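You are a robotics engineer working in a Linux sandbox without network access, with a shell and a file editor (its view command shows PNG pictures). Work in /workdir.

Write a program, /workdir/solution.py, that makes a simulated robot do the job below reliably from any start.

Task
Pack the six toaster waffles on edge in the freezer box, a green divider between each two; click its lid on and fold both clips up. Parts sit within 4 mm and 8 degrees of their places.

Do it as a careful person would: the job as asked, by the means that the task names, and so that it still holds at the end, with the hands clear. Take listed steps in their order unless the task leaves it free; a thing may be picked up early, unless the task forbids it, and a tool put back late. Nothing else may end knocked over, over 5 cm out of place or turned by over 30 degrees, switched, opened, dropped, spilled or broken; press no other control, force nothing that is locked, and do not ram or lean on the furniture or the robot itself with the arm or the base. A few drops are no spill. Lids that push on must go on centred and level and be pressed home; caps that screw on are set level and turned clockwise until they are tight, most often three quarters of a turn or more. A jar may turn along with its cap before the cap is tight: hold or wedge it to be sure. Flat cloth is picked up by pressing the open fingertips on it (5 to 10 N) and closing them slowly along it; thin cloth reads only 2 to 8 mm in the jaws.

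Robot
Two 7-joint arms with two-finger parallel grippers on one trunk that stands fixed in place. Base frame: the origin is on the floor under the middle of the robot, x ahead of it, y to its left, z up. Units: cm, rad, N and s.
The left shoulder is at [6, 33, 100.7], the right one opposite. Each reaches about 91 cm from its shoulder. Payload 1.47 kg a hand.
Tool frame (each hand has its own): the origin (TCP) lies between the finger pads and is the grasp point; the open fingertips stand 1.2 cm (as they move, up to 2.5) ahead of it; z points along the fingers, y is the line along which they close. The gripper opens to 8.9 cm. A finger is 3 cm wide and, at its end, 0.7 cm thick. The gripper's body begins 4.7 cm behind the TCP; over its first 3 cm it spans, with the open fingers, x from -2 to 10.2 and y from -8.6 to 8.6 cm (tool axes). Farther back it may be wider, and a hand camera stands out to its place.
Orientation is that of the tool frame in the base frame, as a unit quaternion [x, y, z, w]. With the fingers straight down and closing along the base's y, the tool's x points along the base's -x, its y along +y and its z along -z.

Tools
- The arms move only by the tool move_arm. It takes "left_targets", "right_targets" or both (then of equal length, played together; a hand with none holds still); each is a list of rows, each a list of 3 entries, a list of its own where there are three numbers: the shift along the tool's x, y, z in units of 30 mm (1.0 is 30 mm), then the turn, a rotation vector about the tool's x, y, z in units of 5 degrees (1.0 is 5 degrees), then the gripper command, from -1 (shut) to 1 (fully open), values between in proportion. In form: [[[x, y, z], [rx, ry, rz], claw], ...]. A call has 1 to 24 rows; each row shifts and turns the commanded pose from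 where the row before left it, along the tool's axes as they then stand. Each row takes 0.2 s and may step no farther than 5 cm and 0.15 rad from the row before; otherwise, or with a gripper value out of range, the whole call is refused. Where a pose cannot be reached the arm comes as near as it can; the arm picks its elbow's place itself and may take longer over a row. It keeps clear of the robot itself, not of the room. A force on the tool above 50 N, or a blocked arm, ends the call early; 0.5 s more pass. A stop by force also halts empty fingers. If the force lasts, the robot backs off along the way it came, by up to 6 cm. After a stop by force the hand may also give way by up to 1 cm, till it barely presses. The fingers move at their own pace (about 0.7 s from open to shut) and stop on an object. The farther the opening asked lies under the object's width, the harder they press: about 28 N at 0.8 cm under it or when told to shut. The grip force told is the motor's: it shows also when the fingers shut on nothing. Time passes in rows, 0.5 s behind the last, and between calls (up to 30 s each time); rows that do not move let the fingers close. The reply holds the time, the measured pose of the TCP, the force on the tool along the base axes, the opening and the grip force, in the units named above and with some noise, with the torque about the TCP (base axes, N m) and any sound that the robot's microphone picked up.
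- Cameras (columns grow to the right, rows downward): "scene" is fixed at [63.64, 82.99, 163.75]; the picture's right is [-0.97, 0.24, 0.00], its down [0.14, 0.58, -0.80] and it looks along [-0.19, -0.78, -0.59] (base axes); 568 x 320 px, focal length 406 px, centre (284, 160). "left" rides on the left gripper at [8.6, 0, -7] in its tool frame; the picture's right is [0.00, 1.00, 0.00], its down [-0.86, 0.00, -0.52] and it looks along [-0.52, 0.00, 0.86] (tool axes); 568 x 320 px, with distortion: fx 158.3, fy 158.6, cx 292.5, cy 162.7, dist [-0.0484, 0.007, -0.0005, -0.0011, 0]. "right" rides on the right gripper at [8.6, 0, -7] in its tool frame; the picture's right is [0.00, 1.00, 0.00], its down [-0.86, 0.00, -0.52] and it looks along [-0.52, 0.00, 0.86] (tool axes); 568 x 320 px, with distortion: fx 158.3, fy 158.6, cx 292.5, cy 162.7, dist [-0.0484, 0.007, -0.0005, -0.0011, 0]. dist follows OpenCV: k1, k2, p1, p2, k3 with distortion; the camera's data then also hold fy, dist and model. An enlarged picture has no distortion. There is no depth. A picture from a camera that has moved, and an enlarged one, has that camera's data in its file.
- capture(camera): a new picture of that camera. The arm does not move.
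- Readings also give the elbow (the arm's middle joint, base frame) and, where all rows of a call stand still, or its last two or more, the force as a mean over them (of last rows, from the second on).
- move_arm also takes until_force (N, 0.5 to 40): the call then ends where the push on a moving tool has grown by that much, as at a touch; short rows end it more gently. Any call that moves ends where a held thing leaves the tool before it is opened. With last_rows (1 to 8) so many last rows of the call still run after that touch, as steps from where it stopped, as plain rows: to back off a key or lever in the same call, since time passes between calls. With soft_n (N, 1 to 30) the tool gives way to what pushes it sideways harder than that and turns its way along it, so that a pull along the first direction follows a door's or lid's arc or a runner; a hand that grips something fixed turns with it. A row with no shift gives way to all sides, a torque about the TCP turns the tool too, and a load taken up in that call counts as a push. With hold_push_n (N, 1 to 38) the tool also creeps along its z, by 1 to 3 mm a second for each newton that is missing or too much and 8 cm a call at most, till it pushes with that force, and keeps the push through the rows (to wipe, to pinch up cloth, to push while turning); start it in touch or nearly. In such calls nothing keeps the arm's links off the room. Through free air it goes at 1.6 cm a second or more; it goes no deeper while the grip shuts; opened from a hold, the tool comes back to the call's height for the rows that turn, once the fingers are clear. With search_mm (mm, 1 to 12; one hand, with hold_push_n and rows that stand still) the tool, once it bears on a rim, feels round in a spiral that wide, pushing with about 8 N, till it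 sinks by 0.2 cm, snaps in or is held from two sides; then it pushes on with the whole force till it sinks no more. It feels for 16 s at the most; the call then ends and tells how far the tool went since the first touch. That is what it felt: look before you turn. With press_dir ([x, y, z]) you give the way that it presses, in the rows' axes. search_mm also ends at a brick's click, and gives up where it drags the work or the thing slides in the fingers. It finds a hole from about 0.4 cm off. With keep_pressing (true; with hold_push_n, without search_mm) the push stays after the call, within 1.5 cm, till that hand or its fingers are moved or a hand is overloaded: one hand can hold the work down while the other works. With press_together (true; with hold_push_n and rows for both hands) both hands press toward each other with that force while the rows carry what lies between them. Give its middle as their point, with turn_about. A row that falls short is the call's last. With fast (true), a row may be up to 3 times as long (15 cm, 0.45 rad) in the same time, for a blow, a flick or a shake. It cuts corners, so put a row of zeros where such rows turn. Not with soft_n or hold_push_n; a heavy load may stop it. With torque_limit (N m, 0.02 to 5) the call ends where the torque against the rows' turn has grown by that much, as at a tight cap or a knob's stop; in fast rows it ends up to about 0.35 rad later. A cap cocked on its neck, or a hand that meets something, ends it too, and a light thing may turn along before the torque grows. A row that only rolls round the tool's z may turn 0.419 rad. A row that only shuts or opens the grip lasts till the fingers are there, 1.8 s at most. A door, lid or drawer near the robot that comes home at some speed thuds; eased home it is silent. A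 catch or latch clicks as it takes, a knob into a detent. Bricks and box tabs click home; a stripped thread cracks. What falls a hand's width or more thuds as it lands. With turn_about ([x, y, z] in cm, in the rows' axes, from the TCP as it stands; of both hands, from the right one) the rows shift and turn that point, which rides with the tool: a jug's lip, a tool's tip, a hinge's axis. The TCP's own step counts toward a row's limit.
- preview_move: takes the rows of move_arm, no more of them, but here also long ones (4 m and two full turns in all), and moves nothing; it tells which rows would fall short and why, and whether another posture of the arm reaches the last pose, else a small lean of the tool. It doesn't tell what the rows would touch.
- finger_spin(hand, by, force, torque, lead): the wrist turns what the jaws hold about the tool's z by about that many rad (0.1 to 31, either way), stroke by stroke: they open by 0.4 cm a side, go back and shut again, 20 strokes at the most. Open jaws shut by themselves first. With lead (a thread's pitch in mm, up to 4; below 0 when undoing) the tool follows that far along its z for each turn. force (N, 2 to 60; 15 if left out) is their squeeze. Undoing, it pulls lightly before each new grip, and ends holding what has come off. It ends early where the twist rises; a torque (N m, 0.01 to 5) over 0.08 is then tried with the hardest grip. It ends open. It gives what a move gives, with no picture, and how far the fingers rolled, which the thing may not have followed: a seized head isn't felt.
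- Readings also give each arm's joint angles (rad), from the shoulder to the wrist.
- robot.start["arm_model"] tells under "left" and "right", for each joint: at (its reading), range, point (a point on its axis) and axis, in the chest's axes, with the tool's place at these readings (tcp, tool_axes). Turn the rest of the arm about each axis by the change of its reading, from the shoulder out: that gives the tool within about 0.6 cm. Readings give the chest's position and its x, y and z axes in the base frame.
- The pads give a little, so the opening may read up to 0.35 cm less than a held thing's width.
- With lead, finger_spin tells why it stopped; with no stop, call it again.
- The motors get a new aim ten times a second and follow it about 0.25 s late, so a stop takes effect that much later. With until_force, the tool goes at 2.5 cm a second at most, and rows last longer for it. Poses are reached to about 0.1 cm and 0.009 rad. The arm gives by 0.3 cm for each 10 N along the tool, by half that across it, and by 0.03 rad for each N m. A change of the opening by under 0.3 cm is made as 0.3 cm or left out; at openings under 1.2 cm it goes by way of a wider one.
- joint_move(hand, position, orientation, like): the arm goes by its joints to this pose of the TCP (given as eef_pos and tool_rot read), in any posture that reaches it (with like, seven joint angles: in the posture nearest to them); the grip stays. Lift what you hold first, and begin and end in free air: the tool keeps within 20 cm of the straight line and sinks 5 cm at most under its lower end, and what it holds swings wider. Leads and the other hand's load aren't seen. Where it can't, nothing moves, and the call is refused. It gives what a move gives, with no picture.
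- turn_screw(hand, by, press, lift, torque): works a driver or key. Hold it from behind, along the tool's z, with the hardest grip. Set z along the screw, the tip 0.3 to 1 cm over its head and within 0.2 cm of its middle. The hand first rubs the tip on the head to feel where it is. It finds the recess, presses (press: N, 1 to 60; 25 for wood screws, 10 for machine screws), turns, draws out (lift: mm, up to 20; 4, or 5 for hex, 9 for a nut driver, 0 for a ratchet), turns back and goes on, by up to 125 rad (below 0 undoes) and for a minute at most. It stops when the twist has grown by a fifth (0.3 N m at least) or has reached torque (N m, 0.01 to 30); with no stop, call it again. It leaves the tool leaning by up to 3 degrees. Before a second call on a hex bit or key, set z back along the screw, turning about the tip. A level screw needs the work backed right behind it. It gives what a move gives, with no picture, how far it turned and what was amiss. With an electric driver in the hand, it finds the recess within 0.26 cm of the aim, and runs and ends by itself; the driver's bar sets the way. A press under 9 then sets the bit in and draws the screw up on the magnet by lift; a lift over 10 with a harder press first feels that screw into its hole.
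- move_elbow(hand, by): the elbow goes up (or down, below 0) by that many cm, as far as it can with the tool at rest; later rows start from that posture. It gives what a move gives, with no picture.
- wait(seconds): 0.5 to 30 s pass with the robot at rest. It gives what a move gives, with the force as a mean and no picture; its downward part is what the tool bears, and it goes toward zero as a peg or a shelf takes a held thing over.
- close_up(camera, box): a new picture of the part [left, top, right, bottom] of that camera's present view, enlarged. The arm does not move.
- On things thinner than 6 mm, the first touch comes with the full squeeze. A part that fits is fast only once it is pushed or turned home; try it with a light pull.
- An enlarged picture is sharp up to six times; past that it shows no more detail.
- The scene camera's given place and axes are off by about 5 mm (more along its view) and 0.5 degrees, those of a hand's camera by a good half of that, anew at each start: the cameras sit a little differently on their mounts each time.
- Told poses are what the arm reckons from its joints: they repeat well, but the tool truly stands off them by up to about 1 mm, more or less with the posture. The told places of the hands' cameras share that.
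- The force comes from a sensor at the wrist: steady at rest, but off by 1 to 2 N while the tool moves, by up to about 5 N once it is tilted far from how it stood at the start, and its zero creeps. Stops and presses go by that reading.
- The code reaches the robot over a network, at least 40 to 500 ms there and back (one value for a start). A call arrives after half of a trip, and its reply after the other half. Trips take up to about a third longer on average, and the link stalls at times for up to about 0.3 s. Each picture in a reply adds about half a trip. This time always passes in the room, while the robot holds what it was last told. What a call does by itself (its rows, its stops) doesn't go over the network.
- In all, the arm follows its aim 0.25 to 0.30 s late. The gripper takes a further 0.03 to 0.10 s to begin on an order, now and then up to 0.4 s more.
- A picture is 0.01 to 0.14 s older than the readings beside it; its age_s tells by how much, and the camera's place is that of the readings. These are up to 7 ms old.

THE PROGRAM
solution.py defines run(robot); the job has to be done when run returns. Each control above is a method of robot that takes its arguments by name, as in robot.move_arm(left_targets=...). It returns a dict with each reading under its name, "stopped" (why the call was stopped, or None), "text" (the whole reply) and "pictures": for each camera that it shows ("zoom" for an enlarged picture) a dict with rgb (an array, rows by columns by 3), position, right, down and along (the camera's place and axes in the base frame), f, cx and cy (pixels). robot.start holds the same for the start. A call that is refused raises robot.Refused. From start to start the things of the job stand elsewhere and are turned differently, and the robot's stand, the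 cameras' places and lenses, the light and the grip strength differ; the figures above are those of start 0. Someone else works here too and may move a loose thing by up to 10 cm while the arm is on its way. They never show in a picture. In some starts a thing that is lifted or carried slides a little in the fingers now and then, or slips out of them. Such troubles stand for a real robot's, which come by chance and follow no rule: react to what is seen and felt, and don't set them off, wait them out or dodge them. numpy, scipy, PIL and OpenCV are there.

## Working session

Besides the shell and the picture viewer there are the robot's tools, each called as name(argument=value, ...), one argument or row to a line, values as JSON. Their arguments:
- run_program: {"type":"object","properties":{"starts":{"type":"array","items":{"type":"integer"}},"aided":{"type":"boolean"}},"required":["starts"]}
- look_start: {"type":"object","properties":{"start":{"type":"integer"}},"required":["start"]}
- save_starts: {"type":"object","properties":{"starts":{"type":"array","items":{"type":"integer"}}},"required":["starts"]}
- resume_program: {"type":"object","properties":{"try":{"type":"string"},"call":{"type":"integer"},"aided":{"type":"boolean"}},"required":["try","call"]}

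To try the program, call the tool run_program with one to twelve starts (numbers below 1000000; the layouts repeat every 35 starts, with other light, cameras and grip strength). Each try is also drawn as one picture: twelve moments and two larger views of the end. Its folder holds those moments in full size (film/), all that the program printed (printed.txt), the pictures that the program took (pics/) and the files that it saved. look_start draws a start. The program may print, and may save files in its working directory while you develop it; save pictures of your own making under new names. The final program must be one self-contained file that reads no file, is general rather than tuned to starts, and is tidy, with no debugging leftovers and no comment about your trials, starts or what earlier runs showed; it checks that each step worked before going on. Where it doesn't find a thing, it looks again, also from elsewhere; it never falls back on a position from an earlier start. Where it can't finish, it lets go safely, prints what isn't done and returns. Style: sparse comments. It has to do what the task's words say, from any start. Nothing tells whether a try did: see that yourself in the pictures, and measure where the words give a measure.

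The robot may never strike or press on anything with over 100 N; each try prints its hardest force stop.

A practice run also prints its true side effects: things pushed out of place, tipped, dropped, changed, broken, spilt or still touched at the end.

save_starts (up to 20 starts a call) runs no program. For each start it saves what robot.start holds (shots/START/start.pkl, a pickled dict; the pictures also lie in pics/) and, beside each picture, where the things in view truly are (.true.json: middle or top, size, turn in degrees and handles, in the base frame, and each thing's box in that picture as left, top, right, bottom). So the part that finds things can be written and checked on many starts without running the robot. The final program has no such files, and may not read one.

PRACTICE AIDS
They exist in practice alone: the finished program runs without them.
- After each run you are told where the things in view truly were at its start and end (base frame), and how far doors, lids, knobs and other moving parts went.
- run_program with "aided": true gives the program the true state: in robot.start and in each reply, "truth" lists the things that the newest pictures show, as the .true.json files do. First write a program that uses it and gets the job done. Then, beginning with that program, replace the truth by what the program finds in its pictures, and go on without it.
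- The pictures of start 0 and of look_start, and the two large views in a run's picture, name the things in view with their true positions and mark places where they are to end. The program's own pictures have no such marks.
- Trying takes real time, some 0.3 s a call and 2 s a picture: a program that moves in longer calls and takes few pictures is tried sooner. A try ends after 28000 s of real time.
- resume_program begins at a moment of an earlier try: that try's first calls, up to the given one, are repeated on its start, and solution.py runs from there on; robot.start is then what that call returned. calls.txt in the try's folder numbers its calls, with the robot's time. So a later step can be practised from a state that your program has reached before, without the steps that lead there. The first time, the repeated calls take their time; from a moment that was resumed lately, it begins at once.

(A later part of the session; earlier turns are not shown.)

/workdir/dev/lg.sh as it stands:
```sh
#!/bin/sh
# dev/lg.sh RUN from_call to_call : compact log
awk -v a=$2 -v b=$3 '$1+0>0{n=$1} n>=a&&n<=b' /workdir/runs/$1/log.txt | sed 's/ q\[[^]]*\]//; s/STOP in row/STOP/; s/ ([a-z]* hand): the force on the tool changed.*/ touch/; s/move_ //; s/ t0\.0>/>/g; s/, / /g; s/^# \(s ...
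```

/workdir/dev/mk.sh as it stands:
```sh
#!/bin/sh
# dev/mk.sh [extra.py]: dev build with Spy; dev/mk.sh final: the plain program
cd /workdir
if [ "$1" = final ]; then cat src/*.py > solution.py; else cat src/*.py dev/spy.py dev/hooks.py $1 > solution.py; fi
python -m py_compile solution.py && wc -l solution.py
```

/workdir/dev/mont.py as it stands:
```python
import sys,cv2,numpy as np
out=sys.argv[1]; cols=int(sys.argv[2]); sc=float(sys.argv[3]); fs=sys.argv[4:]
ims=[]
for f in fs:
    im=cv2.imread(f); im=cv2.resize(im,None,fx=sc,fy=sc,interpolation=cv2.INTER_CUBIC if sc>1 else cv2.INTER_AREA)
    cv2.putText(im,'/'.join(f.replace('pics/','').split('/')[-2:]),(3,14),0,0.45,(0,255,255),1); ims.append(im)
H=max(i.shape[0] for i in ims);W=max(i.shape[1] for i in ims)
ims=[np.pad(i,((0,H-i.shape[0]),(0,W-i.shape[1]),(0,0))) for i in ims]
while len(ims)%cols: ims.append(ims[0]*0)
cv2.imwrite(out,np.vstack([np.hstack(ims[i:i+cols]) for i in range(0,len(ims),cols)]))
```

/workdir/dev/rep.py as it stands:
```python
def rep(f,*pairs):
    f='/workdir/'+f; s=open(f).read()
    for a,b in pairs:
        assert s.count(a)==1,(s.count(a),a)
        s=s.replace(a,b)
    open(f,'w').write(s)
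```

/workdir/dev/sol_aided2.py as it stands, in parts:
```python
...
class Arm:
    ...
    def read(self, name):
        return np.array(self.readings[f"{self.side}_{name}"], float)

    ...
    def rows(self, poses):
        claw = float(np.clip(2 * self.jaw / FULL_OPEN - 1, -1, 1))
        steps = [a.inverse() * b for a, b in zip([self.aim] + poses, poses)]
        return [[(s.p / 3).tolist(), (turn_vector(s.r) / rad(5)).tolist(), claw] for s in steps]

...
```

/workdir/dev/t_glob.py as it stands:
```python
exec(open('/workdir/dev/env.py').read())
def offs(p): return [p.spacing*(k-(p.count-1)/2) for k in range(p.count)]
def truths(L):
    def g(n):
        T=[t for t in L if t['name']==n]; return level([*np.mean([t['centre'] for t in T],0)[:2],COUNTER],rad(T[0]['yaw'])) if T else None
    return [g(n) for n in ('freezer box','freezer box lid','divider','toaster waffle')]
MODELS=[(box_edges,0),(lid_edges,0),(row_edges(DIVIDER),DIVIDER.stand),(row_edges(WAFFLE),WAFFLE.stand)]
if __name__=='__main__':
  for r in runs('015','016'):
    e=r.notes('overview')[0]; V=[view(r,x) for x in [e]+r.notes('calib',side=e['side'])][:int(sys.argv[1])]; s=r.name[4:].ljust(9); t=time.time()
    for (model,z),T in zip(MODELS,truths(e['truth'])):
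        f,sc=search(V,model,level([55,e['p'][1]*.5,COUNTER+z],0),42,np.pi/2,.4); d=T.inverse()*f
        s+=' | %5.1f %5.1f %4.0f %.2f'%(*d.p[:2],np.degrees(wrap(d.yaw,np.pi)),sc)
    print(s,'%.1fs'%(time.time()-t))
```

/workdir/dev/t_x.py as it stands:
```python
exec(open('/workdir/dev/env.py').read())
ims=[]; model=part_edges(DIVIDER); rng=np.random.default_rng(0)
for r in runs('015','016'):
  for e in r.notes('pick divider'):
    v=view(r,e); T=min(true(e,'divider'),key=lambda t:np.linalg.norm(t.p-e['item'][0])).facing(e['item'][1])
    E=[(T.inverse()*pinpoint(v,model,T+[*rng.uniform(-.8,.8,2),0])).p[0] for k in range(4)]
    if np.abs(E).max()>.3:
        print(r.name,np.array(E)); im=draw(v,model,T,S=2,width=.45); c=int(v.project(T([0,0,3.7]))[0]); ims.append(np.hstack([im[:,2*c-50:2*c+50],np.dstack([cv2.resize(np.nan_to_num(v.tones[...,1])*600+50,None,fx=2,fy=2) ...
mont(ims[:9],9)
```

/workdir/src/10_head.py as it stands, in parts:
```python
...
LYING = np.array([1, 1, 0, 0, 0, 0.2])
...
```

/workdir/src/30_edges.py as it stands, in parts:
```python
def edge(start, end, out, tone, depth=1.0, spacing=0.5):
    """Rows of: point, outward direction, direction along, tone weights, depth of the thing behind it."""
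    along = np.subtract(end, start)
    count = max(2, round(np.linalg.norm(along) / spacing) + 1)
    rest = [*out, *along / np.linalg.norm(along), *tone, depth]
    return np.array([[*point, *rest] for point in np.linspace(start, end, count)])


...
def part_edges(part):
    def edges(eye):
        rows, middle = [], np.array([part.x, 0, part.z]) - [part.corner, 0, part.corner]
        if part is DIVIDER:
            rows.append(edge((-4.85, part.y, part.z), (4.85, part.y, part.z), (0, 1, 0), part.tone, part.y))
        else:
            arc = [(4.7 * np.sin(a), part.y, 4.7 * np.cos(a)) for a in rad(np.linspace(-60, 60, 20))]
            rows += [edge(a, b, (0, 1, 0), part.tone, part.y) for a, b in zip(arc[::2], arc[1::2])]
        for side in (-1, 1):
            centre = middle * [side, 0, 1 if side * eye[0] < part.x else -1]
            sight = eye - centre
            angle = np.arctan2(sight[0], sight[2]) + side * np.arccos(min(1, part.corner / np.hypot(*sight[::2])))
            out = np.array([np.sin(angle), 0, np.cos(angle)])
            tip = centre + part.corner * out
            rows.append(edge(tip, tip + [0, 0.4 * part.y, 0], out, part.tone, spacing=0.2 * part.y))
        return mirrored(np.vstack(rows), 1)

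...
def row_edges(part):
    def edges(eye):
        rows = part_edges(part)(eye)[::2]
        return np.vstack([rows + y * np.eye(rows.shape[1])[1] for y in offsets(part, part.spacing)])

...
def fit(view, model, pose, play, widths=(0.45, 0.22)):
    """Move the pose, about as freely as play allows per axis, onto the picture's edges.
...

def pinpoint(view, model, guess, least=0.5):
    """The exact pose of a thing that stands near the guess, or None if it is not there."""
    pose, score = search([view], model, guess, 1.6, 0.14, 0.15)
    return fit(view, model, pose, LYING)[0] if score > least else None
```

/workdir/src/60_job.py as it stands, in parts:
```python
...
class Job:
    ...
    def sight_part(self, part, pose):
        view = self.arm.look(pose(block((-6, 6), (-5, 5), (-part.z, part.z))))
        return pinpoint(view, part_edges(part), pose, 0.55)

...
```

View /workdir/v/a.png

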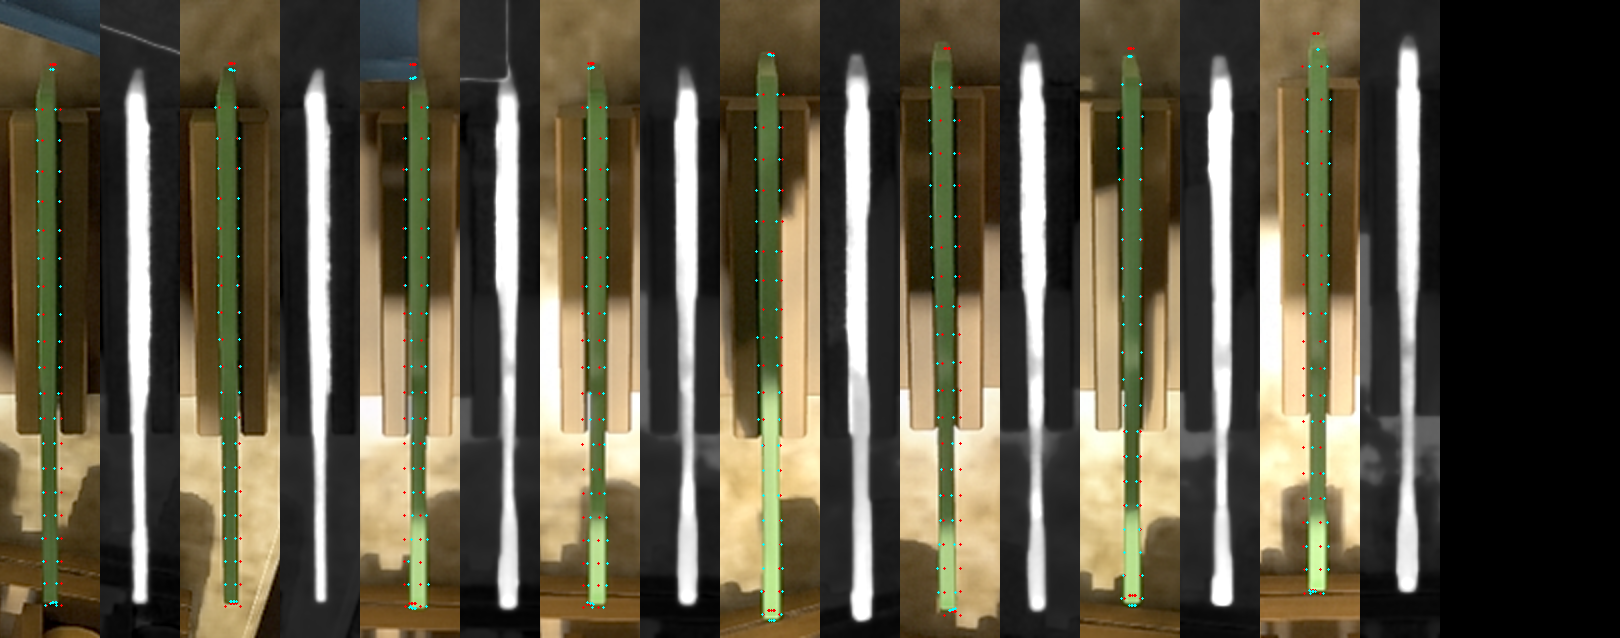

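```bash
cd /workdir && python - <<'E'
exec(open('dev/rep.py').read())
rep('src/30_edges.py',('''            centre = middle * [side, 0, 1 if side * eye[0] < part.x else -1]
''','''            crisp = side * eye[0] < part.x
            centre = middle * [side, 0, 1 if crisp else -1]
'''),("out, part.tone, spacing=0.2 * part.y))","out, part.tone, spacing=part.y / (15 if crisp else 5)))"),
("rows = part_edges(part)(eye)[::2]","rows = part_edges(part)(eye)[::3]"))
E
python dev/t_x.py; python dev/t_fit.py "pick divider" 1 | tail -3; python dev/t_fit.py "pick toaster waffle" 1 | tail -3; python dev/t_glob.py 5 | cut -c1-10,57-; dev/mk.sh
```

```text
015_start32 [-0.71 -0.04 -0.04 -0.71]
015_start32 [ 0.03 -0.71 -0.71  0.04]
016_start107 [-0.   -0.62  0.   -0.62]
016_start197 [-0.23 -0.54 -0.23 -0.23]
[-0.028 -0.04   0.156  0.943 -0.068 -0.032  0.106  0.888  0.014  0.014]
[0.176 0.074 0.707 0.026 0.128 0.07  0.266 0.073 0.002 0.002]
[0.645 0.202 1.399 0.995 0.714 0.162 0.94  0.983 0.019 0.017]
[-0.053 -0.036  0.147  0.872 -0.066 -0.023  0.097  0.824  0.024  0.016]
[0.112 0.096 1.074 0.062 0.103 0.088 0.593 0.085 0.002 0.002]
[0.341 0.265 2.963 0.987 0.309 0.215 3.467 0.983 0.03  0.021]
start0    7 |  -0.3  -0.1   -0 0.58 |  -0.0   0.2   -1 0.53 3.4s
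start1    2 |   0.2  -0.1    1 0.55 |   0.3  -0.0   -2 0.62 3.6s
start12   6 |  -0.0  -0.3   -2 0.57 | -11.7 -33.4   46 0.44 3.6s
start32   9 |  -0.2   0.1    1 0.59 |   0.6  -0.1    3 0.66 3.4s
start102  9 |   0.2  -0.0    1 0.61 |   0.6  -0.1    3 0.59 3.6s
start107  7 |  -0.0   0.1   -1 0.52 |  -0.0  -0.2   -2 0.56 3.3s
start148  1 |   0.2  -0.1   -2 0.54 |   0.7  -0.1   -7 0.43 3.5s
start197  2 |   0.1  -0.2    1 0.60 |   0.3  -0.2    0 0.48 3.8s
start229  5 |  -0.3   0.0    0 0.53 |   0.2   0.4   -2 0.62 3.7s
start250  9 |   0.1  -0.2    2 0.53 |   0.4   0.0   -4 0.52 3.6s
start286  3 |   0.1  -0.1    1 0.60 |   0.2   0.0   -4 0.58 3.8s
start324  9 |   0.1   0.0   -1 0.52 |   0.3  -0.1   -6 0.54 3.5s
start360  6 |   0.2   0.1   -1 0.54 |   0.7   0.0   -6 0.47 3.8s
start409  2 |  -0.2  -0.2    0 0.54 |   0.8  -0.1    3 0.44 3.5s
1025 solution.py
```

```bash
cd /workdir && python - <<'E'
exec(open('dev/rep.py').read())
rep('src/30_edges.py',('''            crisp = side * eye[0] < part.x
            centre = middle * [side, 0, 1 if crisp else -1]
''','''            centre = middle * [side, 0, 1 if side * eye[0] < part.x else -1]
'''),("""            rows.append(edge(tip, tip + [0, 0.4 * part.y, 0], out, part.tone, spacing=part.y / (15 if crisp else 5)))""",
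"""            # The end away from the camera is the crisper one, and counts for more.
            spacing = part.y / (15 if side * eye[0] < -3 else 5)
            rows.append(edge(tip, tip + [0, 0.4 * part.y, 0], out, part.tone, spacing=spacing))"""),
("rows = part_edges(part)(eye)[::3]","rows = part_edges(part)(eye)[::2]"),
("def pinpoint(view, model, guess, least=0.5):","def pinpoint(view, model, guess, least, widths=(0.45, 0.22)):"),
("fit(view, model, pose, LYING)[0]","fit(view, model, pose, LYING, widths)[0]"))
rep('src/60_job.py',("pinpoint(view, part_edges(part), pose, 0.55)","pinpoint(view, part_edges(part), pose, 0.55, (0.3, 0.9, 0.45, 0.22))"))
E
sed -i 's/T+\[\*rng.uniform(-.8,.8,2),0\]))/T+[*rng.uniform(-.8,.8,2),0],.5,(.3,.9,.45,.22)))/' dev/t_x.py; python dev/t_x.py 2>&1 | tail -3;  W=.3,.9,.45,.22 python dev/t_fit.py "pick toaster waffle" 1 | tail -3; dev/mk.sh
```

```text
015_start32 [ 0.03 -0.71 -0.71  0.04]
016_start107 [-0.   -0.62 -0.   -0.62]
[-0.053 -0.036  0.147  0.873 -0.066 -0.023  0.083  0.822  0.025  0.03 ]
[0.112 0.096 1.074 0.063 0.104 0.089 0.64  0.082 0.003 0.004]
[0.341 0.265 2.963 0.987 0.311 0.214 3.464 0.933 0.037 0.046]
1026 solution.py
```

run_program(
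  starts=[107,148,286,102,12],
  aided=true,
)

```text
start 107: the program ran to its end; ended at 791 s after 462 calls; force stops 0; side effects: none; picture: runs/018_start107/film.png
truly, at the start (base frame, cm): freezer box middle [63.6, -25.3, 94.3], turned -45.0 degrees; divider middle [47.0, -21.8, 95.3], turned -46.0 degrees; divider middle [49.6, -19.3, 95.3], turned -46.0 degrees; divider middle [52.2, -16.8, 95.3], turned -46.0 degrees; divider middle [54.7, -14.2, 95.3], turned -46.0 degrees; divider middle [57.3, -11.7, 95.3], turned -46.0 degrees; toaster waffle middle [38.3, -9.2, 96.7], turned -48.0 degrees; toaster waffle middle [41.1, -6.7, 96.7], turned -48.0 degrees; toaster waffle middle [43.8, -4.2, 96.7], turned -48.0 degrees; toaster waffle middle [46.6, -1.7, 96.7], turned -48.0 degrees; toaster waffle middle [49.3, 0.7, 96.7], turned -48.0 degrees; toaster waffle middle [52.0, 3.2, 96.7], turned -48.0 degrees; freezer box lid middle [82.3, -41.2, 94.5], turned 23.0 degrees; toast rack middle [45.2, -3.0, 93.2], turned -48.0 degrees; batter bowl middle [59.9, 13.0, 95.5], turned -135.0 degrees; divider holder middle [52.2, -16.8, 92.4], turned -46.0 degrees
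truly, at the end (base frame, cm): freezer box middle [71.0, -37.3, 94.3], turned -52.0 degrees; divider middle [69.0, -39.0, 91.5], turned 37.0 degrees; divider middle [75.9, -33.6, 95.1], turned -52.0 degrees; divider middle [73.4, -35.4, 95.1], turned -52.0 degrees; divider middle [71.0, -37.3, 95.4], turned -52.0 degrees; divider middle [71.5, -36.7, 98.7], turned -45.0 degrees; toaster waffle middle [38.3, -9.2, 96.7], turned -48.0 degrees; toaster waffle middle [41.1, -6.7, 96.7], turned -48.0 degrees; toaster waffle middle [43.8, -4.2, 96.7], turned -48.0 degrees; toaster waffle middle [46.6, -1.7, 96.7], turned -48.0 degrees; toaster waffle middle [49.3, 0.7, 96.7], turned -48.0 degrees; toaster waffle middle [52.0, 3.2, 96.7], turned -48.0 degrees; freezer box lid middle [88.3, -47.4, 94.5], turned 37.0 degrees; left box clip middle [66.2, -31.1, 95.9], turned to 90.0 degrees (shut 0.0, open 90.0); divider holder middle [51.4, -17.5, 92.4], turned -46.0 degrees
truly, parts that move: left box clip turns from 0 (shut) to 90 (open) degrees: 90 at the start, 90 to 90 on the way, 90 at the end; right box clip turns from 0 (shut) to 90 (open) degrees: 90 at the start, 90 to 90 on the way, 90 at the end
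Trying again: stopped in row 5 (right hand): the held thing left the tool; the commanded pose is now the measured one
Trying again: stopped in row 8 (right hand): the held thing left the tool; the commanded pose is now the measured one
Stopped: no divider stands within reach, and 2 more are needed. Not done: packing the dividers, packing the waffles, clicking the lid on, folding the clips up.

start 148: the program ran to its end; ended at 793 s after 486 calls; force stops 0; side effects: none; picture: runs/018_start148/film.png
truly, at the start (base frame, cm): freezer box middle [68.2, -23.7, 94.3], turned -130.0 degrees; divider middle [45.5, -16.4, 95.3], turned -61.0 degrees; divider middle [48.6, -14.6, 95.3], turned -61.0 degrees; divider middle [51.8, -12.9, 95.3], turned -61.0 degrees; divider middle [54.9, -11.2, 95.3], turned -61.0 degrees; divider middle [58.1, -9.4, 95.3], turned -61.0 degrees; toaster waffle middle [34.6, -7.3, 96.7], turned -43.0 degrees; toaster waffle middle [37.1, -4.6, 96.7], turned -43.0 degrees; toaster waffle middle [39.6, -1.9, 96.7], turned -43.0 degrees; toaster waffle middle [42.2, 0.8, 96.7], turned -43.0 degrees; toaster waffle middle [44.7, 3.5, 96.7], turned -43.0 degrees; toaster waffle middle [47.2, 6.2, 96.7], turned -43.0 degrees; freezer box lid middle [83.2, -42.0, 94.5], turned -47.0 degrees; toast rack middle [40.9, -0.6, 93.2], turned -43.0 degrees; divider holder middle [51.8, -12.9, 92.4], turned -61.0 degrees; right box clip middle [63.2, -29.8, 95.9], turned to 90.0 degrees (shut 0.0, open 90.0)
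truly, at the end (base frame, cm): freezer box middle [68.6, -23.6, 94.3], turned -130.0 degrees; divider middle [73.4, -27.5, 95.1], turned -130.0 degrees; divider middle [70.9, -25.6, 95.1], turned -130.0 degrees; divider middle [68.6, -23.6, 95.1], turned -130.0 degrees; divider middle [66.2, -21.6, 95.1], turned -130.0 degrees; divider middle [63.8, -19.6, 95.1], turned -130.0 degrees; toaster waffle middle [74.5, -28.5, 96.3], turned -130.0 degrees; toaster waffle middle [72.1, -26.4, 96.4], turned -130.0 degrees; toaster waffle middle [69.9, -24.5, 96.4], turned 50.0 degrees; toaster waffle middle [67.3, -22.5, 96.3], turned -130.0 degrees; toaster waffle middle [65.1, -20.5, 96.3], turned -129.0 degrees; toaster waffle middle [47.2, 6.2, 96.8], turned -43.0 degrees; freezer box lid middle [83.2, -42.0, 94.5], turned -47.0 degrees; toast rack middle [40.9, -0.6, 93.2], turned -43.0 degrees; batter bowl middle [59.9, 13.0, 95.5], turned -135.0 degrees; divider holder middle [51.8, -12.9, 92.4], turned -61.0 degrees
truly, parts that move: right box clip turns from 0 (shut) to 90 (open) degrees: 90 at the start, 90 to 90 on the way, 90 at the end; left box clip turns from 0 (shut) to 90 (open) degrees: 90 at the start, 90 to 90 on the way, 90 at the end
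Trying again: a waffle is not where it was
Trying again: a waffle is not where it was
Trying again: a waffle is not where it was
Trying again: the right arm fell short
Stopped: the right arm fell short. Not done: packing the waffles, clicking the lid on, folding the clips up.

start 286: the program ran to its end; ended at 362 s after 229 calls; force stops 0; side effects: none; picture: runs/018_start286/film.png
truly, at the start (base frame, cm): freezer box middle [65.0, -34.0, 94.3], turned -31.0 degrees; divider middle [51.6, -23.8, 95.3], turned -44.0 degrees; divider middle [54.1, -21.1, 95.3], turned -44.0 degrees; divider middle [56.6, -18.5, 95.3], turned -44.0 degrees; divider middle [59.1, -15.9, 95.3], turned -44.0 degrees; divider middle [61.5, -13.3, 95.3], turned -44.0 degrees; toaster waffle middle [34.5, -14.6, 96.7], turned -55.0 degrees; toaster waffle middle [37.5, -12.5, 96.7], turned -55.0 degrees; toaster waffle middle [40.5, -10.4, 96.7], turned -55.0 degrees; toaster waffle middle [43.6, -8.3, 96.7], turned -55.0 degrees; toaster waffle middle [46.6, -6.2, 96.7], turned -55.0 degrees; toaster waffle middle [49.6, -4.0, 96.7], turned -55.0 degrees; freezer box lid middle [81.4, -49.4, 94.5], turned -22.0 degrees; toast rack middle [42.1, -9.3, 93.2], turned -55.0 degrees; left box clip middle [58.2, -30.0, 95.9], turned to 90.0 degrees (shut 0.0, open 90.0); batter bowl middle [59.9, 5.9, 95.5], turned -135.0 degrees
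truly, at the end (base frame, cm): freezer box middle [65.6, -34.5, 94.3], turned -30.0 degrees; divider middle [68.6, -29.1, 95.1], turned -30.0 degrees; divider middle [67.1, -31.8, 95.1], turned -30.0 degrees; divider middle [65.6, -34.5, 95.1], turned -30.0 degrees; divider middle [64.0, -37.2, 95.1], turned -30.0 degrees; divider middle [62.4, -39.9, 95.1], turned -30.0 degrees; toaster waffle middle [69.5, -27.9, 96.4], turned -30.0 degrees; toaster waffle middle [68.0, -30.5, 96.4], turned -30.0 degrees; toaster waffle middle [66.5, -33.2, 96.4], turned -30.0 degrees; toaster waffle middle [64.7, -35.9, 96.4], turned -30.0 degrees; toaster waffle middle [63.3, -38.5, 96.4], turned -30.0 degrees; toaster waffle middle [61.7, -41.3, 96.4], turned -30.0 degrees; freezer box lid middle [65.6, -34.5, 100.7], turned -30.0 degrees; left box clip middle [60.2, -31.4, 97.4], turned to -0.0 degrees (shut 0.0, open 90.0)
truly, parts that move: left box clip turns from 0 (shut) to 90 (open) degrees: 90 at the start, -0 to 90 on the way, -0 at the end; right box clip turns from 0 (shut) to 90 (open) degrees: 90 at the start, -0 to 90 on the way, -0 at the end
Done: the box is packed, its lid is on and both clips are up.

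start 102: the program ran to its end; ended at 419 s after 237 calls; force stops 0; side effects: none; picture: runs/018_start102/film.png
truly, at the start (base frame, cm): freezer box middle [65.0, 25.7, 94.3], turned -3.0 degrees; divider middle [52.3, 18.1, 95.3], turned 15.0 degrees; divider middle [51.3, 21.6, 95.3], turned 15.0 degrees; divider middle [50.4, 25.1, 95.3], turned 15.0 degrees; divider middle [49.4, 28.5, 95.3], turned 15.0 degrees; divider middle [48.5, 32.0, 95.3], turned 15.0 degrees; toaster waffle middle [37.2, 17.9, 96.8], turned 3.0 degrees; toaster waffle middle [37.0, 21.6, 96.8], turned 3.0 degrees; toaster waffle middle [36.7, 25.2, 96.8], turned 3.0 degrees; toaster waffle middle [36.8, 29.0, 96.8], turned 3.0 degrees; toaster waffle middle [36.8, 32.7, 96.8], turned 3.0 degrees; toaster waffle middle [36.3, 36.4, 96.8], turned 3.0 degrees; freezer box lid middle [85.5, 28.9, 94.5], turned -179.0 degrees; toast rack middle [36.8, 27.2, 93.2], turned 3.0 degrees; batter bowl middle [38.2, 51.5, 95.5], turned -90.0 degrees; divider holder middle [50.4, 25.1, 92.4], turned 15.0 degrees
truly, at the end (base frame, cm): freezer box middle [65.3, 25.7, 94.3], turned 0.0 degrees; freezer box lid middle [65.3, 25.7, 100.7], turned 180.0 degrees; batter bowl middle [38.2, 51.5, 95.5], turned -90.0 degrees; toast rack middle [36.8, 27.2, 93.2], turned 3.0 degrees; divider holder middle [50.4, 25.1, 92.4], turned 15.0 degrees; left box clip middle [59.2, 25.7, 97.4], turned to -0.0 degrees (shut 0.0, open 90.0); batter ladle middle [61.5, 45.3, 94.0], turned 0.0 degrees; paper towel middle [61.7, 57.9, 91.0], its own corners [[46.8, 63.5, 91.0], [48.8, 48.6, 91.0], [76.5, 52.3, 91.0], [74.5, 67.2, 91.0]], 100% lying open; waffle iron middle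 [40.5, 80.0, 95.7], turned -90.0 degrees
truly, parts that move: left box clip turns from 0 (shut) to 90 (open) degrees: 90 at the start, -0 to 90 on the way, -0 at the end; right box clip turns from 0 (shut) to 90 (open) degrees: 90 at the start, 76.2 to 90 on the way, 76.3 at the end
Done: the box is packed, its lid is on and both clips are up.

start 12: the program ran to its end; ended at 514 s after 283 calls; force stops 0; side effects: none; picture: runs/018_start12/film.png
truly, at the start (base frame, cm): freezer box middle [67.1, -13.6, 94.3], turned -59.0 degrees; divider middle [50.4, -4.0, 95.3], turned -57.0 degrees; divider middle [53.5, -2.0, 95.3], turned -57.0 degrees; divider middle [56.5, -0.1, 95.3], turned -57.0 degrees; divider middle [59.5, 1.9, 95.3], turned -57.0 degrees; divider middle [62.5, 3.8, 95.3], turned -57.0 degrees; toaster waffle middle [39.3, 2.3, 96.7], turned -49.0 degrees; toaster waffle middle [42.0, 4.8, 96.7], turned -49.0 degrees; toaster waffle middle [44.8, 7.2, 96.7], turned -49.0 degrees; toaster waffle middle [47.6, 9.7, 96.7], turned -49.0 degrees; toaster waffle middle [50.4, 12.1, 96.7], turned -49.0 degrees; toaster waffle middle [53.2, 14.5, 96.7], turned -49.0 degrees; freezer box lid middle [84.7, -30.9, 94.5], turned -112.0 degrees; toast rack middle [46.2, 8.4, 93.2], turned -49.0 degrees; divider holder middle [56.5, -0.1, 92.4], turned -57.0 degrees; batter bowl middle [63.4, 23.6, 95.5], turned -135.0 degrees
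truly, at the end (base frame, cm): freezer box middle [68.1, -14.2, 94.3], turned -63.0 degrees; divider middle [50.5, -4.0, 95.3], turned -57.0 degrees; divider middle [53.5, -2.0, 95.3], turned -57.0 degrees; divider middle [56.5, -0.1, 95.3], turned -57.0 degrees; divider middle [59.5, 1.9, 95.3], turned -57.0 degrees; divider middle [62.6, 3.7, 95.3], turned -57.0 degrees; toaster waffle middle [39.3, 2.3, 96.8], turned -49.0 degrees; toaster waffle middle [42.1, 4.8, 96.7], turned -49.0 degrees; toaster waffle middle [44.8, 7.2, 96.7], turned -49.0 degrees; toaster waffle middle [47.6, 9.7, 96.8], turned -49.0 degrees; toaster waffle middle [50.4, 12.1, 96.8], turned -49.0 degrees; toaster waffle middle [53.2, 14.5, 96.8], turned -49.0 degrees; freezer box lid middle [84.7, -30.9, 94.5], turned -112.0 degrees
truly, parts that move: left box clip turns from 0 (shut) to 90 (open) degrees: 90 at the start, 90 to 90 on the way, 90 at the end; right box clip turns from 0 (shut) to 90 (open) degrees: 90 at the start, 90 to 90 on the way, 90 at the end
Trying again: the fingers met something beside a divider
Trying again: the fingers met something beside a divider
Trying again: the fingers met something beside a divider
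Trying again: the fingers met something beside a divider
Trying again: the fingers met something beside a divider
Trying again: the fingers met something beside a divider
Trying again: the fingers met something beside a divider
Trying again: the fingers met something beside a divider
Trying again: the fingers met something beside a divider
Trying again: the fingers met something beside a divider
Trying again: the fingers met something beside a divider
Trying again: the fingers met something beside a divider
Trying again: the fingers met something beside a divider
Trying again: the fingers met something beside a divider
Stopped: 5 dividers would not go in. Not done: packing the dividers, packing the waffles, clicking the lid on, folding the clips up.
```

```bash
cd /workdir; dev/lg.sh 018_start12 14 48 | grep -v 'search\|sight_\|find_st'; grep -m1 -A1 next_tr runs/018_start12/log.txt | cut -c180-400; grep ' l n' runs/018_start12/log.txt | sed -n '8,12p' | cut -c1-140; echo; dev/lg.sh 018_start102 205 240 | grep -v 'search\|sight_\|find_st'
```

```text
15 t36.0 r n2 p[55.09 -3.67 114.1] F[-0.3 -0.1 0.2] o8.89/0.0  
17 t37.9 r n2 p[48.04 0.09 113.89] F[-0.4 -0.2 -0.7] o8.89/0.0  
# locate ( dividers row_edges <56.79 -2.64 95.40 y-57.9> 0.35 ()) -> <56.39 -0.04 95.40 y-57.9>
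19 t42.4 r n13 p[33.01 -45.05 120.62] F[0.5 -0.1 0.0] o8.89/0.0  
20 t43.5 l n1 p[32.9 45.04 120.7] F[0.1 0.2 -0.1] o8.89/0.1  
21 t47.0 l n12 p[45.19 2.83 109.06] F[0.1 -0.1 0.5] o8.89/0.1  
23 t50.9 l n12 p[50.02 2.03 109.13] F[0.1 0.3 -0.1] o8.89/0.0  
25 t53.8 l n6 p[39.1 9.8 116.99] F[-0.6 -0.5 0.3] o8.89/0.1  
27 t57.7 l n12 p[47.74 6.39 109.17] F[-0.2 0.8 -0.6] o8.89/0.1  
# mount_error ((V V V V) (<45.19 2.83 109.06 y39.8 t24.7> <50.02 2.03 109.13 y-35.0 t0.2> <39.10 9.80 116.99 y-35.0 t45.9> <47.74 6.39 109.17 y-110.5 
29 t61.8 l n10 p[61.99 4.66 102.98] F[-0.2 0.2 -0.1] o1.77/0.0  
# fit part_edges (<62.56 3.88 95.40 y-57.1> 0.79)
31 t65.2 l n2 p[62.05 4.66 98.46] F[-0.1 0.1 -0.3] o1.77/0.0  
32 t66.8 l n1 p[62.07 4.63 98.51] F[-0.2 0.1 -0.4] o0.29/24.7  
33 t68.6 l n4 p[62.1 4.62 102.01] F[0.0 0.3 -0.4] o0.29/25.4  
# pick ( divider <62.49 3.79 95.40 y-57.9> <-0.89 0.00 3.11 y0.0 t35.0>) -> <-0.90 0.00 3.11 y0.0 t35.0>
34 t71.7 l n7 p[72.2 -9.14 107.26] F[-0.1 0.3 -0.4] o0.29/25.1  
# fit box_edges (<67.22 -13.55 91.10 y-59.4> 0.56)
# fit part_edges (<72.67 -9.86 104.15 y-57.7 t0.3> 0.89)
# carry ( divider <-0.90 0.00 3.11 y0.0 t35.0> 6.20) -> <-0.90 0.00 3.11 y0.0 t35.0>
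36 t74.5 l n2 p[69.99 -8.5 107.16] F[0.1 0.3 -0.6] o0.29/25.0  
37 t78.7 l n16 p[70.82 -8.91 104.55] F[-0.1 0.2 -0.2] o0.29/24.3  
38 t83.5 l n23 p[72.24 -9.71 104.45] F[0.2 0.3 0.7] o0.29/24.8  STOP 20 touch
39 t85.4 l n4 p[72.05 -9.55 107.04] F[-0.3 0.2 -0.6] o0.29/25.1  
# fit box_edges (<67.80 -13.96 91.10 y-62.4> 0.56)
41 t87.3 l n2 p[69.37 -8.19 107.1] F[0.0 0.4 -0.7] o0.29/25.2  
42 t92.6 l n21 p[70.43 -8.93 104.63] F[0.2 0.4 0.0] o0.29/25.3  
43 t98.7 l n24 p[71.87 -9.93 104.34] F[0.6 0.0 1.9] o0.29/24.9  STOP 24 touch
44 t100.7 l n5 p[71.8 -9.65 106.95] F[-0.1 0.5 -0.5] o0.29/25.6  
# fit box_edges (<67.94 -14.02 91.10 y-62.3> 0.48)
46 t102.6 l n1 p[69.82 -8.21 107.07] F[0.3 0.1 -0.5] o0.29/25.0  
47 t107.8 l n21 p[70.51 -8.74 104.54] F[-0.1 0.4 -0.4] o0.29/25.2  
48 t113.5 l n24 p[71.57 -9.49 104.31] F[-0.3 0.6 2.4] o0.29/24.8  
.20)) -> (left <-0.89 0.00 3.11 y0.0 t35.0> <62.49 3.79 95.40 y-57.9 t0.0> 6.20)

31 t65.2 move_ l n2 p[62.05, 4.66, 98.46] F[-0.1, 0.1, -0.3] o1.77/0.0 q[0.3, 0.2, 0.1, 1.9, 0.6, 0.6, -1.0]  
32 t66.8 move_ l n1 p[62.07, 4.63, 98.51] F[-0.2, 0.1, -0.4] o0.29/24.7 q[0.3, 0.2, 0.1, 1.9, 0.6, 0.6, -1.0]  
33 t68.6 move_ l n4 p[62.1, 4.62, 102.01] F[0.0, 0.3, -0.4] o0.29/25.4 q[0.3, 0.2, 0.1, 1.9, 0.5, 0.6, -1.0]  
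34 t71.7 move_ l n7 p[72.2, -9.14, 107.26] F[-0.1, 0.3, -0.4] o0.29/25.1 q[0.5, 0.8, 0.1, 0.8, 0.3, 1.0, -0.6]  
36 t74.5 move_ l n2 p[69.99, -8.5, 107.16] F[0.1, 0.3, -0.6] o0.29/25.0 q[0.5, 0.8, 0.0, 0.7, 0.2, 1.2, -0.6]  

205 t368.0 r n6 p[53.68 23.99 99.67] F[0.1 0.5 0.2] o0.0/22.3  
206 t369.9 l n1 p[75.39 26.0 97.89] F[0.0 -0.4 0.2] o0.0/21.9  
207 t372.9 l n10 p[73.37 26.03 100.18] F[-0.1 0.0 0.2] o0.0/23.1  
# fold ( left in0 (20 4) r-25) -> None
208 t375.1 r n1 p[53.87 24.01 97.37] F[0.0 1.0 0.2] o0.0/22.9  STOP 1 touch
209 t377.9 r n10 p[56.21 24.21 99.41] F[-0.1 0.7 0.1] o0.0/22.0  
# fold ( right in0 (0 -12) r-45) -> None
210 t378.9 l n1 p[73.27 26.01 100.16] F[-0.3 0.0 0.0] o0.0/22.1  
210 t378.9 r n1 p[56.32 24.24 99.29] F[-0.2 0.7 -0.4] o0.0/22.6  
211 t380.7 l n1 p[73.13 26.08 100.16] F[-0.2 -0.2 0.0] o0.0/21.9  
211 t380.7 r n1 p[56.48 24.22 99.29] F[0.2 0.7 -0.2] o0.0/23.3  
212 t382.6 l n1 p[72.95 26.01 100.17] F[-0.2 -0.1 0.1] o0.0/22.6  
212 t382.6 r n1 p[56.62 24.27 99.31] F[-1.7 1.4 -1.0] o0.0/22.1  
213 t383.7 l n1 p[72.83 26.1 100.19] F[-0.3 -0.2 0.2] o0.0/22.5  
213 t383.7 r n1 p[56.72 24.14 99.37] F[-2.1 0.9 -1.6] o0.0/21.9  
214 t384.7 l n1 p[72.72 26.06 100.21] F[-0.3 -0.2 0.1] o0.0/23.3  
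214 t384.7 r n1 p[56.87 24.25 99.37] F[-2.3 0.9 -1.5] o0.0/22.5  
215 t385.9 l n1 p[72.67 26.06 100.16] F[5.6 -1.3 0.1] o0.0/22.2  
215 t385.9 r n1 p[56.9 24.25 99.36] F[-4.8 -0.3 -0.8] o0.0/22.6  
216 t387.0 l n1 p[72.67 26.18 100.17] F[7.7 -0.4 0.2] o0.0/22.1  
216 t387.0 r n1 p[56.88 24.31 99.37] F[-6.9 -1.5 -0.6] o0.0/22.3  
217 t388.1 l n1 p[72.63 26.19 100.21] F[10.0 -0.2 0.5] o0.0/21.8  
217 t388.1 r n1 p[56.88 24.31 99.37] F[-8.6 -1.5 -0.5] o0.0/22.8  
218 t389.2 l n1 p[72.54 26.23 100.26] F[11.8 0.2 0.3] o0.0/22.4  
218 t389.2 r n1 p[56.86 24.36 99.37] F[-10.7 -2.6 0.0] o0.0/22.0  
219 t390.3 l n1 p[72.5 26.28 100.32] F[13.7 0.4 0.2] o0.0/21.8  
219 t390.3 r n1 p[56.82 24.44 99.35] F[-13.5 -3.2 0.2] o0.0/22.0  
220 t391.4 l n1 p[72.38 26.37 100.36] F[16.1 0.7 0.9] o0.0/21.9  
220 t391.4 r n1 p[56.78 24.55 99.36] F[-14.9 -2.3 0.5] o0.0/21.7  
221 t392.6 l n1 p[72.35 26.38 100.39] F[18.6 0.5 2.0] o0.0/22.0  
221 t392.6 r n1 p[56.77 24.56 99.37] F[-16.9 -3.6 0.7] o0.0/22.7  
222 t393.6 l n1 p[72.32 26.37 100.43] F[20.1 -0.2 3.7] o0.0/21.9  
222 t393.6 r n1 p[56.93 24.59 99.39] F[-15.7 -2.0 1.0] o0.0/22.2  
223 t394.8 l n1 p[72.25 26.41 100.46] F[22.1 0.2 4.5] o0.0/21.9 click 
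223 t394.8 r n1 p[56.91 24.63 99.39] F[-17.9 -2.9 1.2] o0.0/22.1 click 
224 t395.9 l n1 p[72.17 26.45 100.46] F[25.8 0.2 6.1] o0.0/21.8  
224 t395.9 r n1 p[56.85 24.68 99.4] F[-22.3 -5.3 2.4] o0.0/21.5  
225 t396.9 l n1 p[72.11 26.5 100.51] F[27.7 -0.1 6.6] o0.0/22.0  
225 t396.9 r n1 p[56.81 24.72 99.39] F[-23.8 -5.5 2.8] o0.0/21.6  
226 t397.9 l n1 p[72.12 26.52 100.48] F[30.1 0.7 8.3] o0.0/22.5  
226 t397.9 r n1 p[56.82 24.75 99.4] F[-27.1 -7.5 3.3] o0.0/22.2  
227 t399.0 l n1 p[72.01 26.6 100.53] F[33.7 0.5 9.8] o0.0/21.8  
227 t399.0 r n1 p[56.74 24.82 99.4] F[-29.6 -7.7 3.5] o0.0/22.1  
228 t400.0 l n1 p[71.99 26.62 100.52] F[35.5 1.0 11.2] o0.0/21.7  
228 t400.0 r n1 p[56.72 24.85 99.4] F[-30.9 -8.2 4.7] o0.0/21.3  
229 t401.2 l n1 p[71.98 26.64 100.56] F[38.6 1.1 12.4] o0.0/21.6  
229 t401.2 r n1 p[56.7 24.89 99.42] F[-34.4 -9.9 5.2] o0.0/22.3  
230 t402.7 l n3 p[75.8 25.91 100.11] F[-0.2 -0.2 0.0] o0.0/22.5  
230 t402.7 r n3 p[53.75 24.31 99.42] F[-0.1 0.7 0.0] o0.0/21.8  
# squeeze ( (left in0 (20 4) r-25 right in0 (0 -12) r-45)) -> True
231 t408.4 r n24 p[37.64 -29.7 117.91] F[0.0 -0.1 -0.2] o0.0/22.9  
232 t410.5 r n6 p[33.11 -45.05 120.58] F[-0.1 0.4 -0.2] o0.0/22.9  
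233 t412.1 l n3 p[71.21 26.42 109.11] F[0.0 -0.3 0.3] o0.0/22.2  
234 t414.1 l n5 p[64.44 25.57 115.98] F[-0.3 -0.7 0.2] o0.0/22.7  
# shut_clips () -> None
236 t415.7 r n1 p[33.1 -45.08 120.56] F[-0.2 0.2 -0.1] o0.0/22.6  
237 t419.3 l n10 p[33.14 45.18 120.69] F[0.1 -0.3 -0.1] o0.0/23.0  
# withdraw () -> None
```

```bash
cd /workdir && ls runs/018_start12/film | head -20; rm -f v/a.png; python dev/mont.py v/a.png 3 1 $(ls runs/018_start12/film/*.png | sed -n '3,5p') $(ls runs/018_start107/film/*.png | sed -n '4,12p')
```

```text
00_0s.png
01_25s.png
02_54s.png
03_75s.png
04_108s.png
05_141s.png
06_183s.png
07_227s.png
08_287s.png
09_340s.png
10_425s.png
11_514s.png
```

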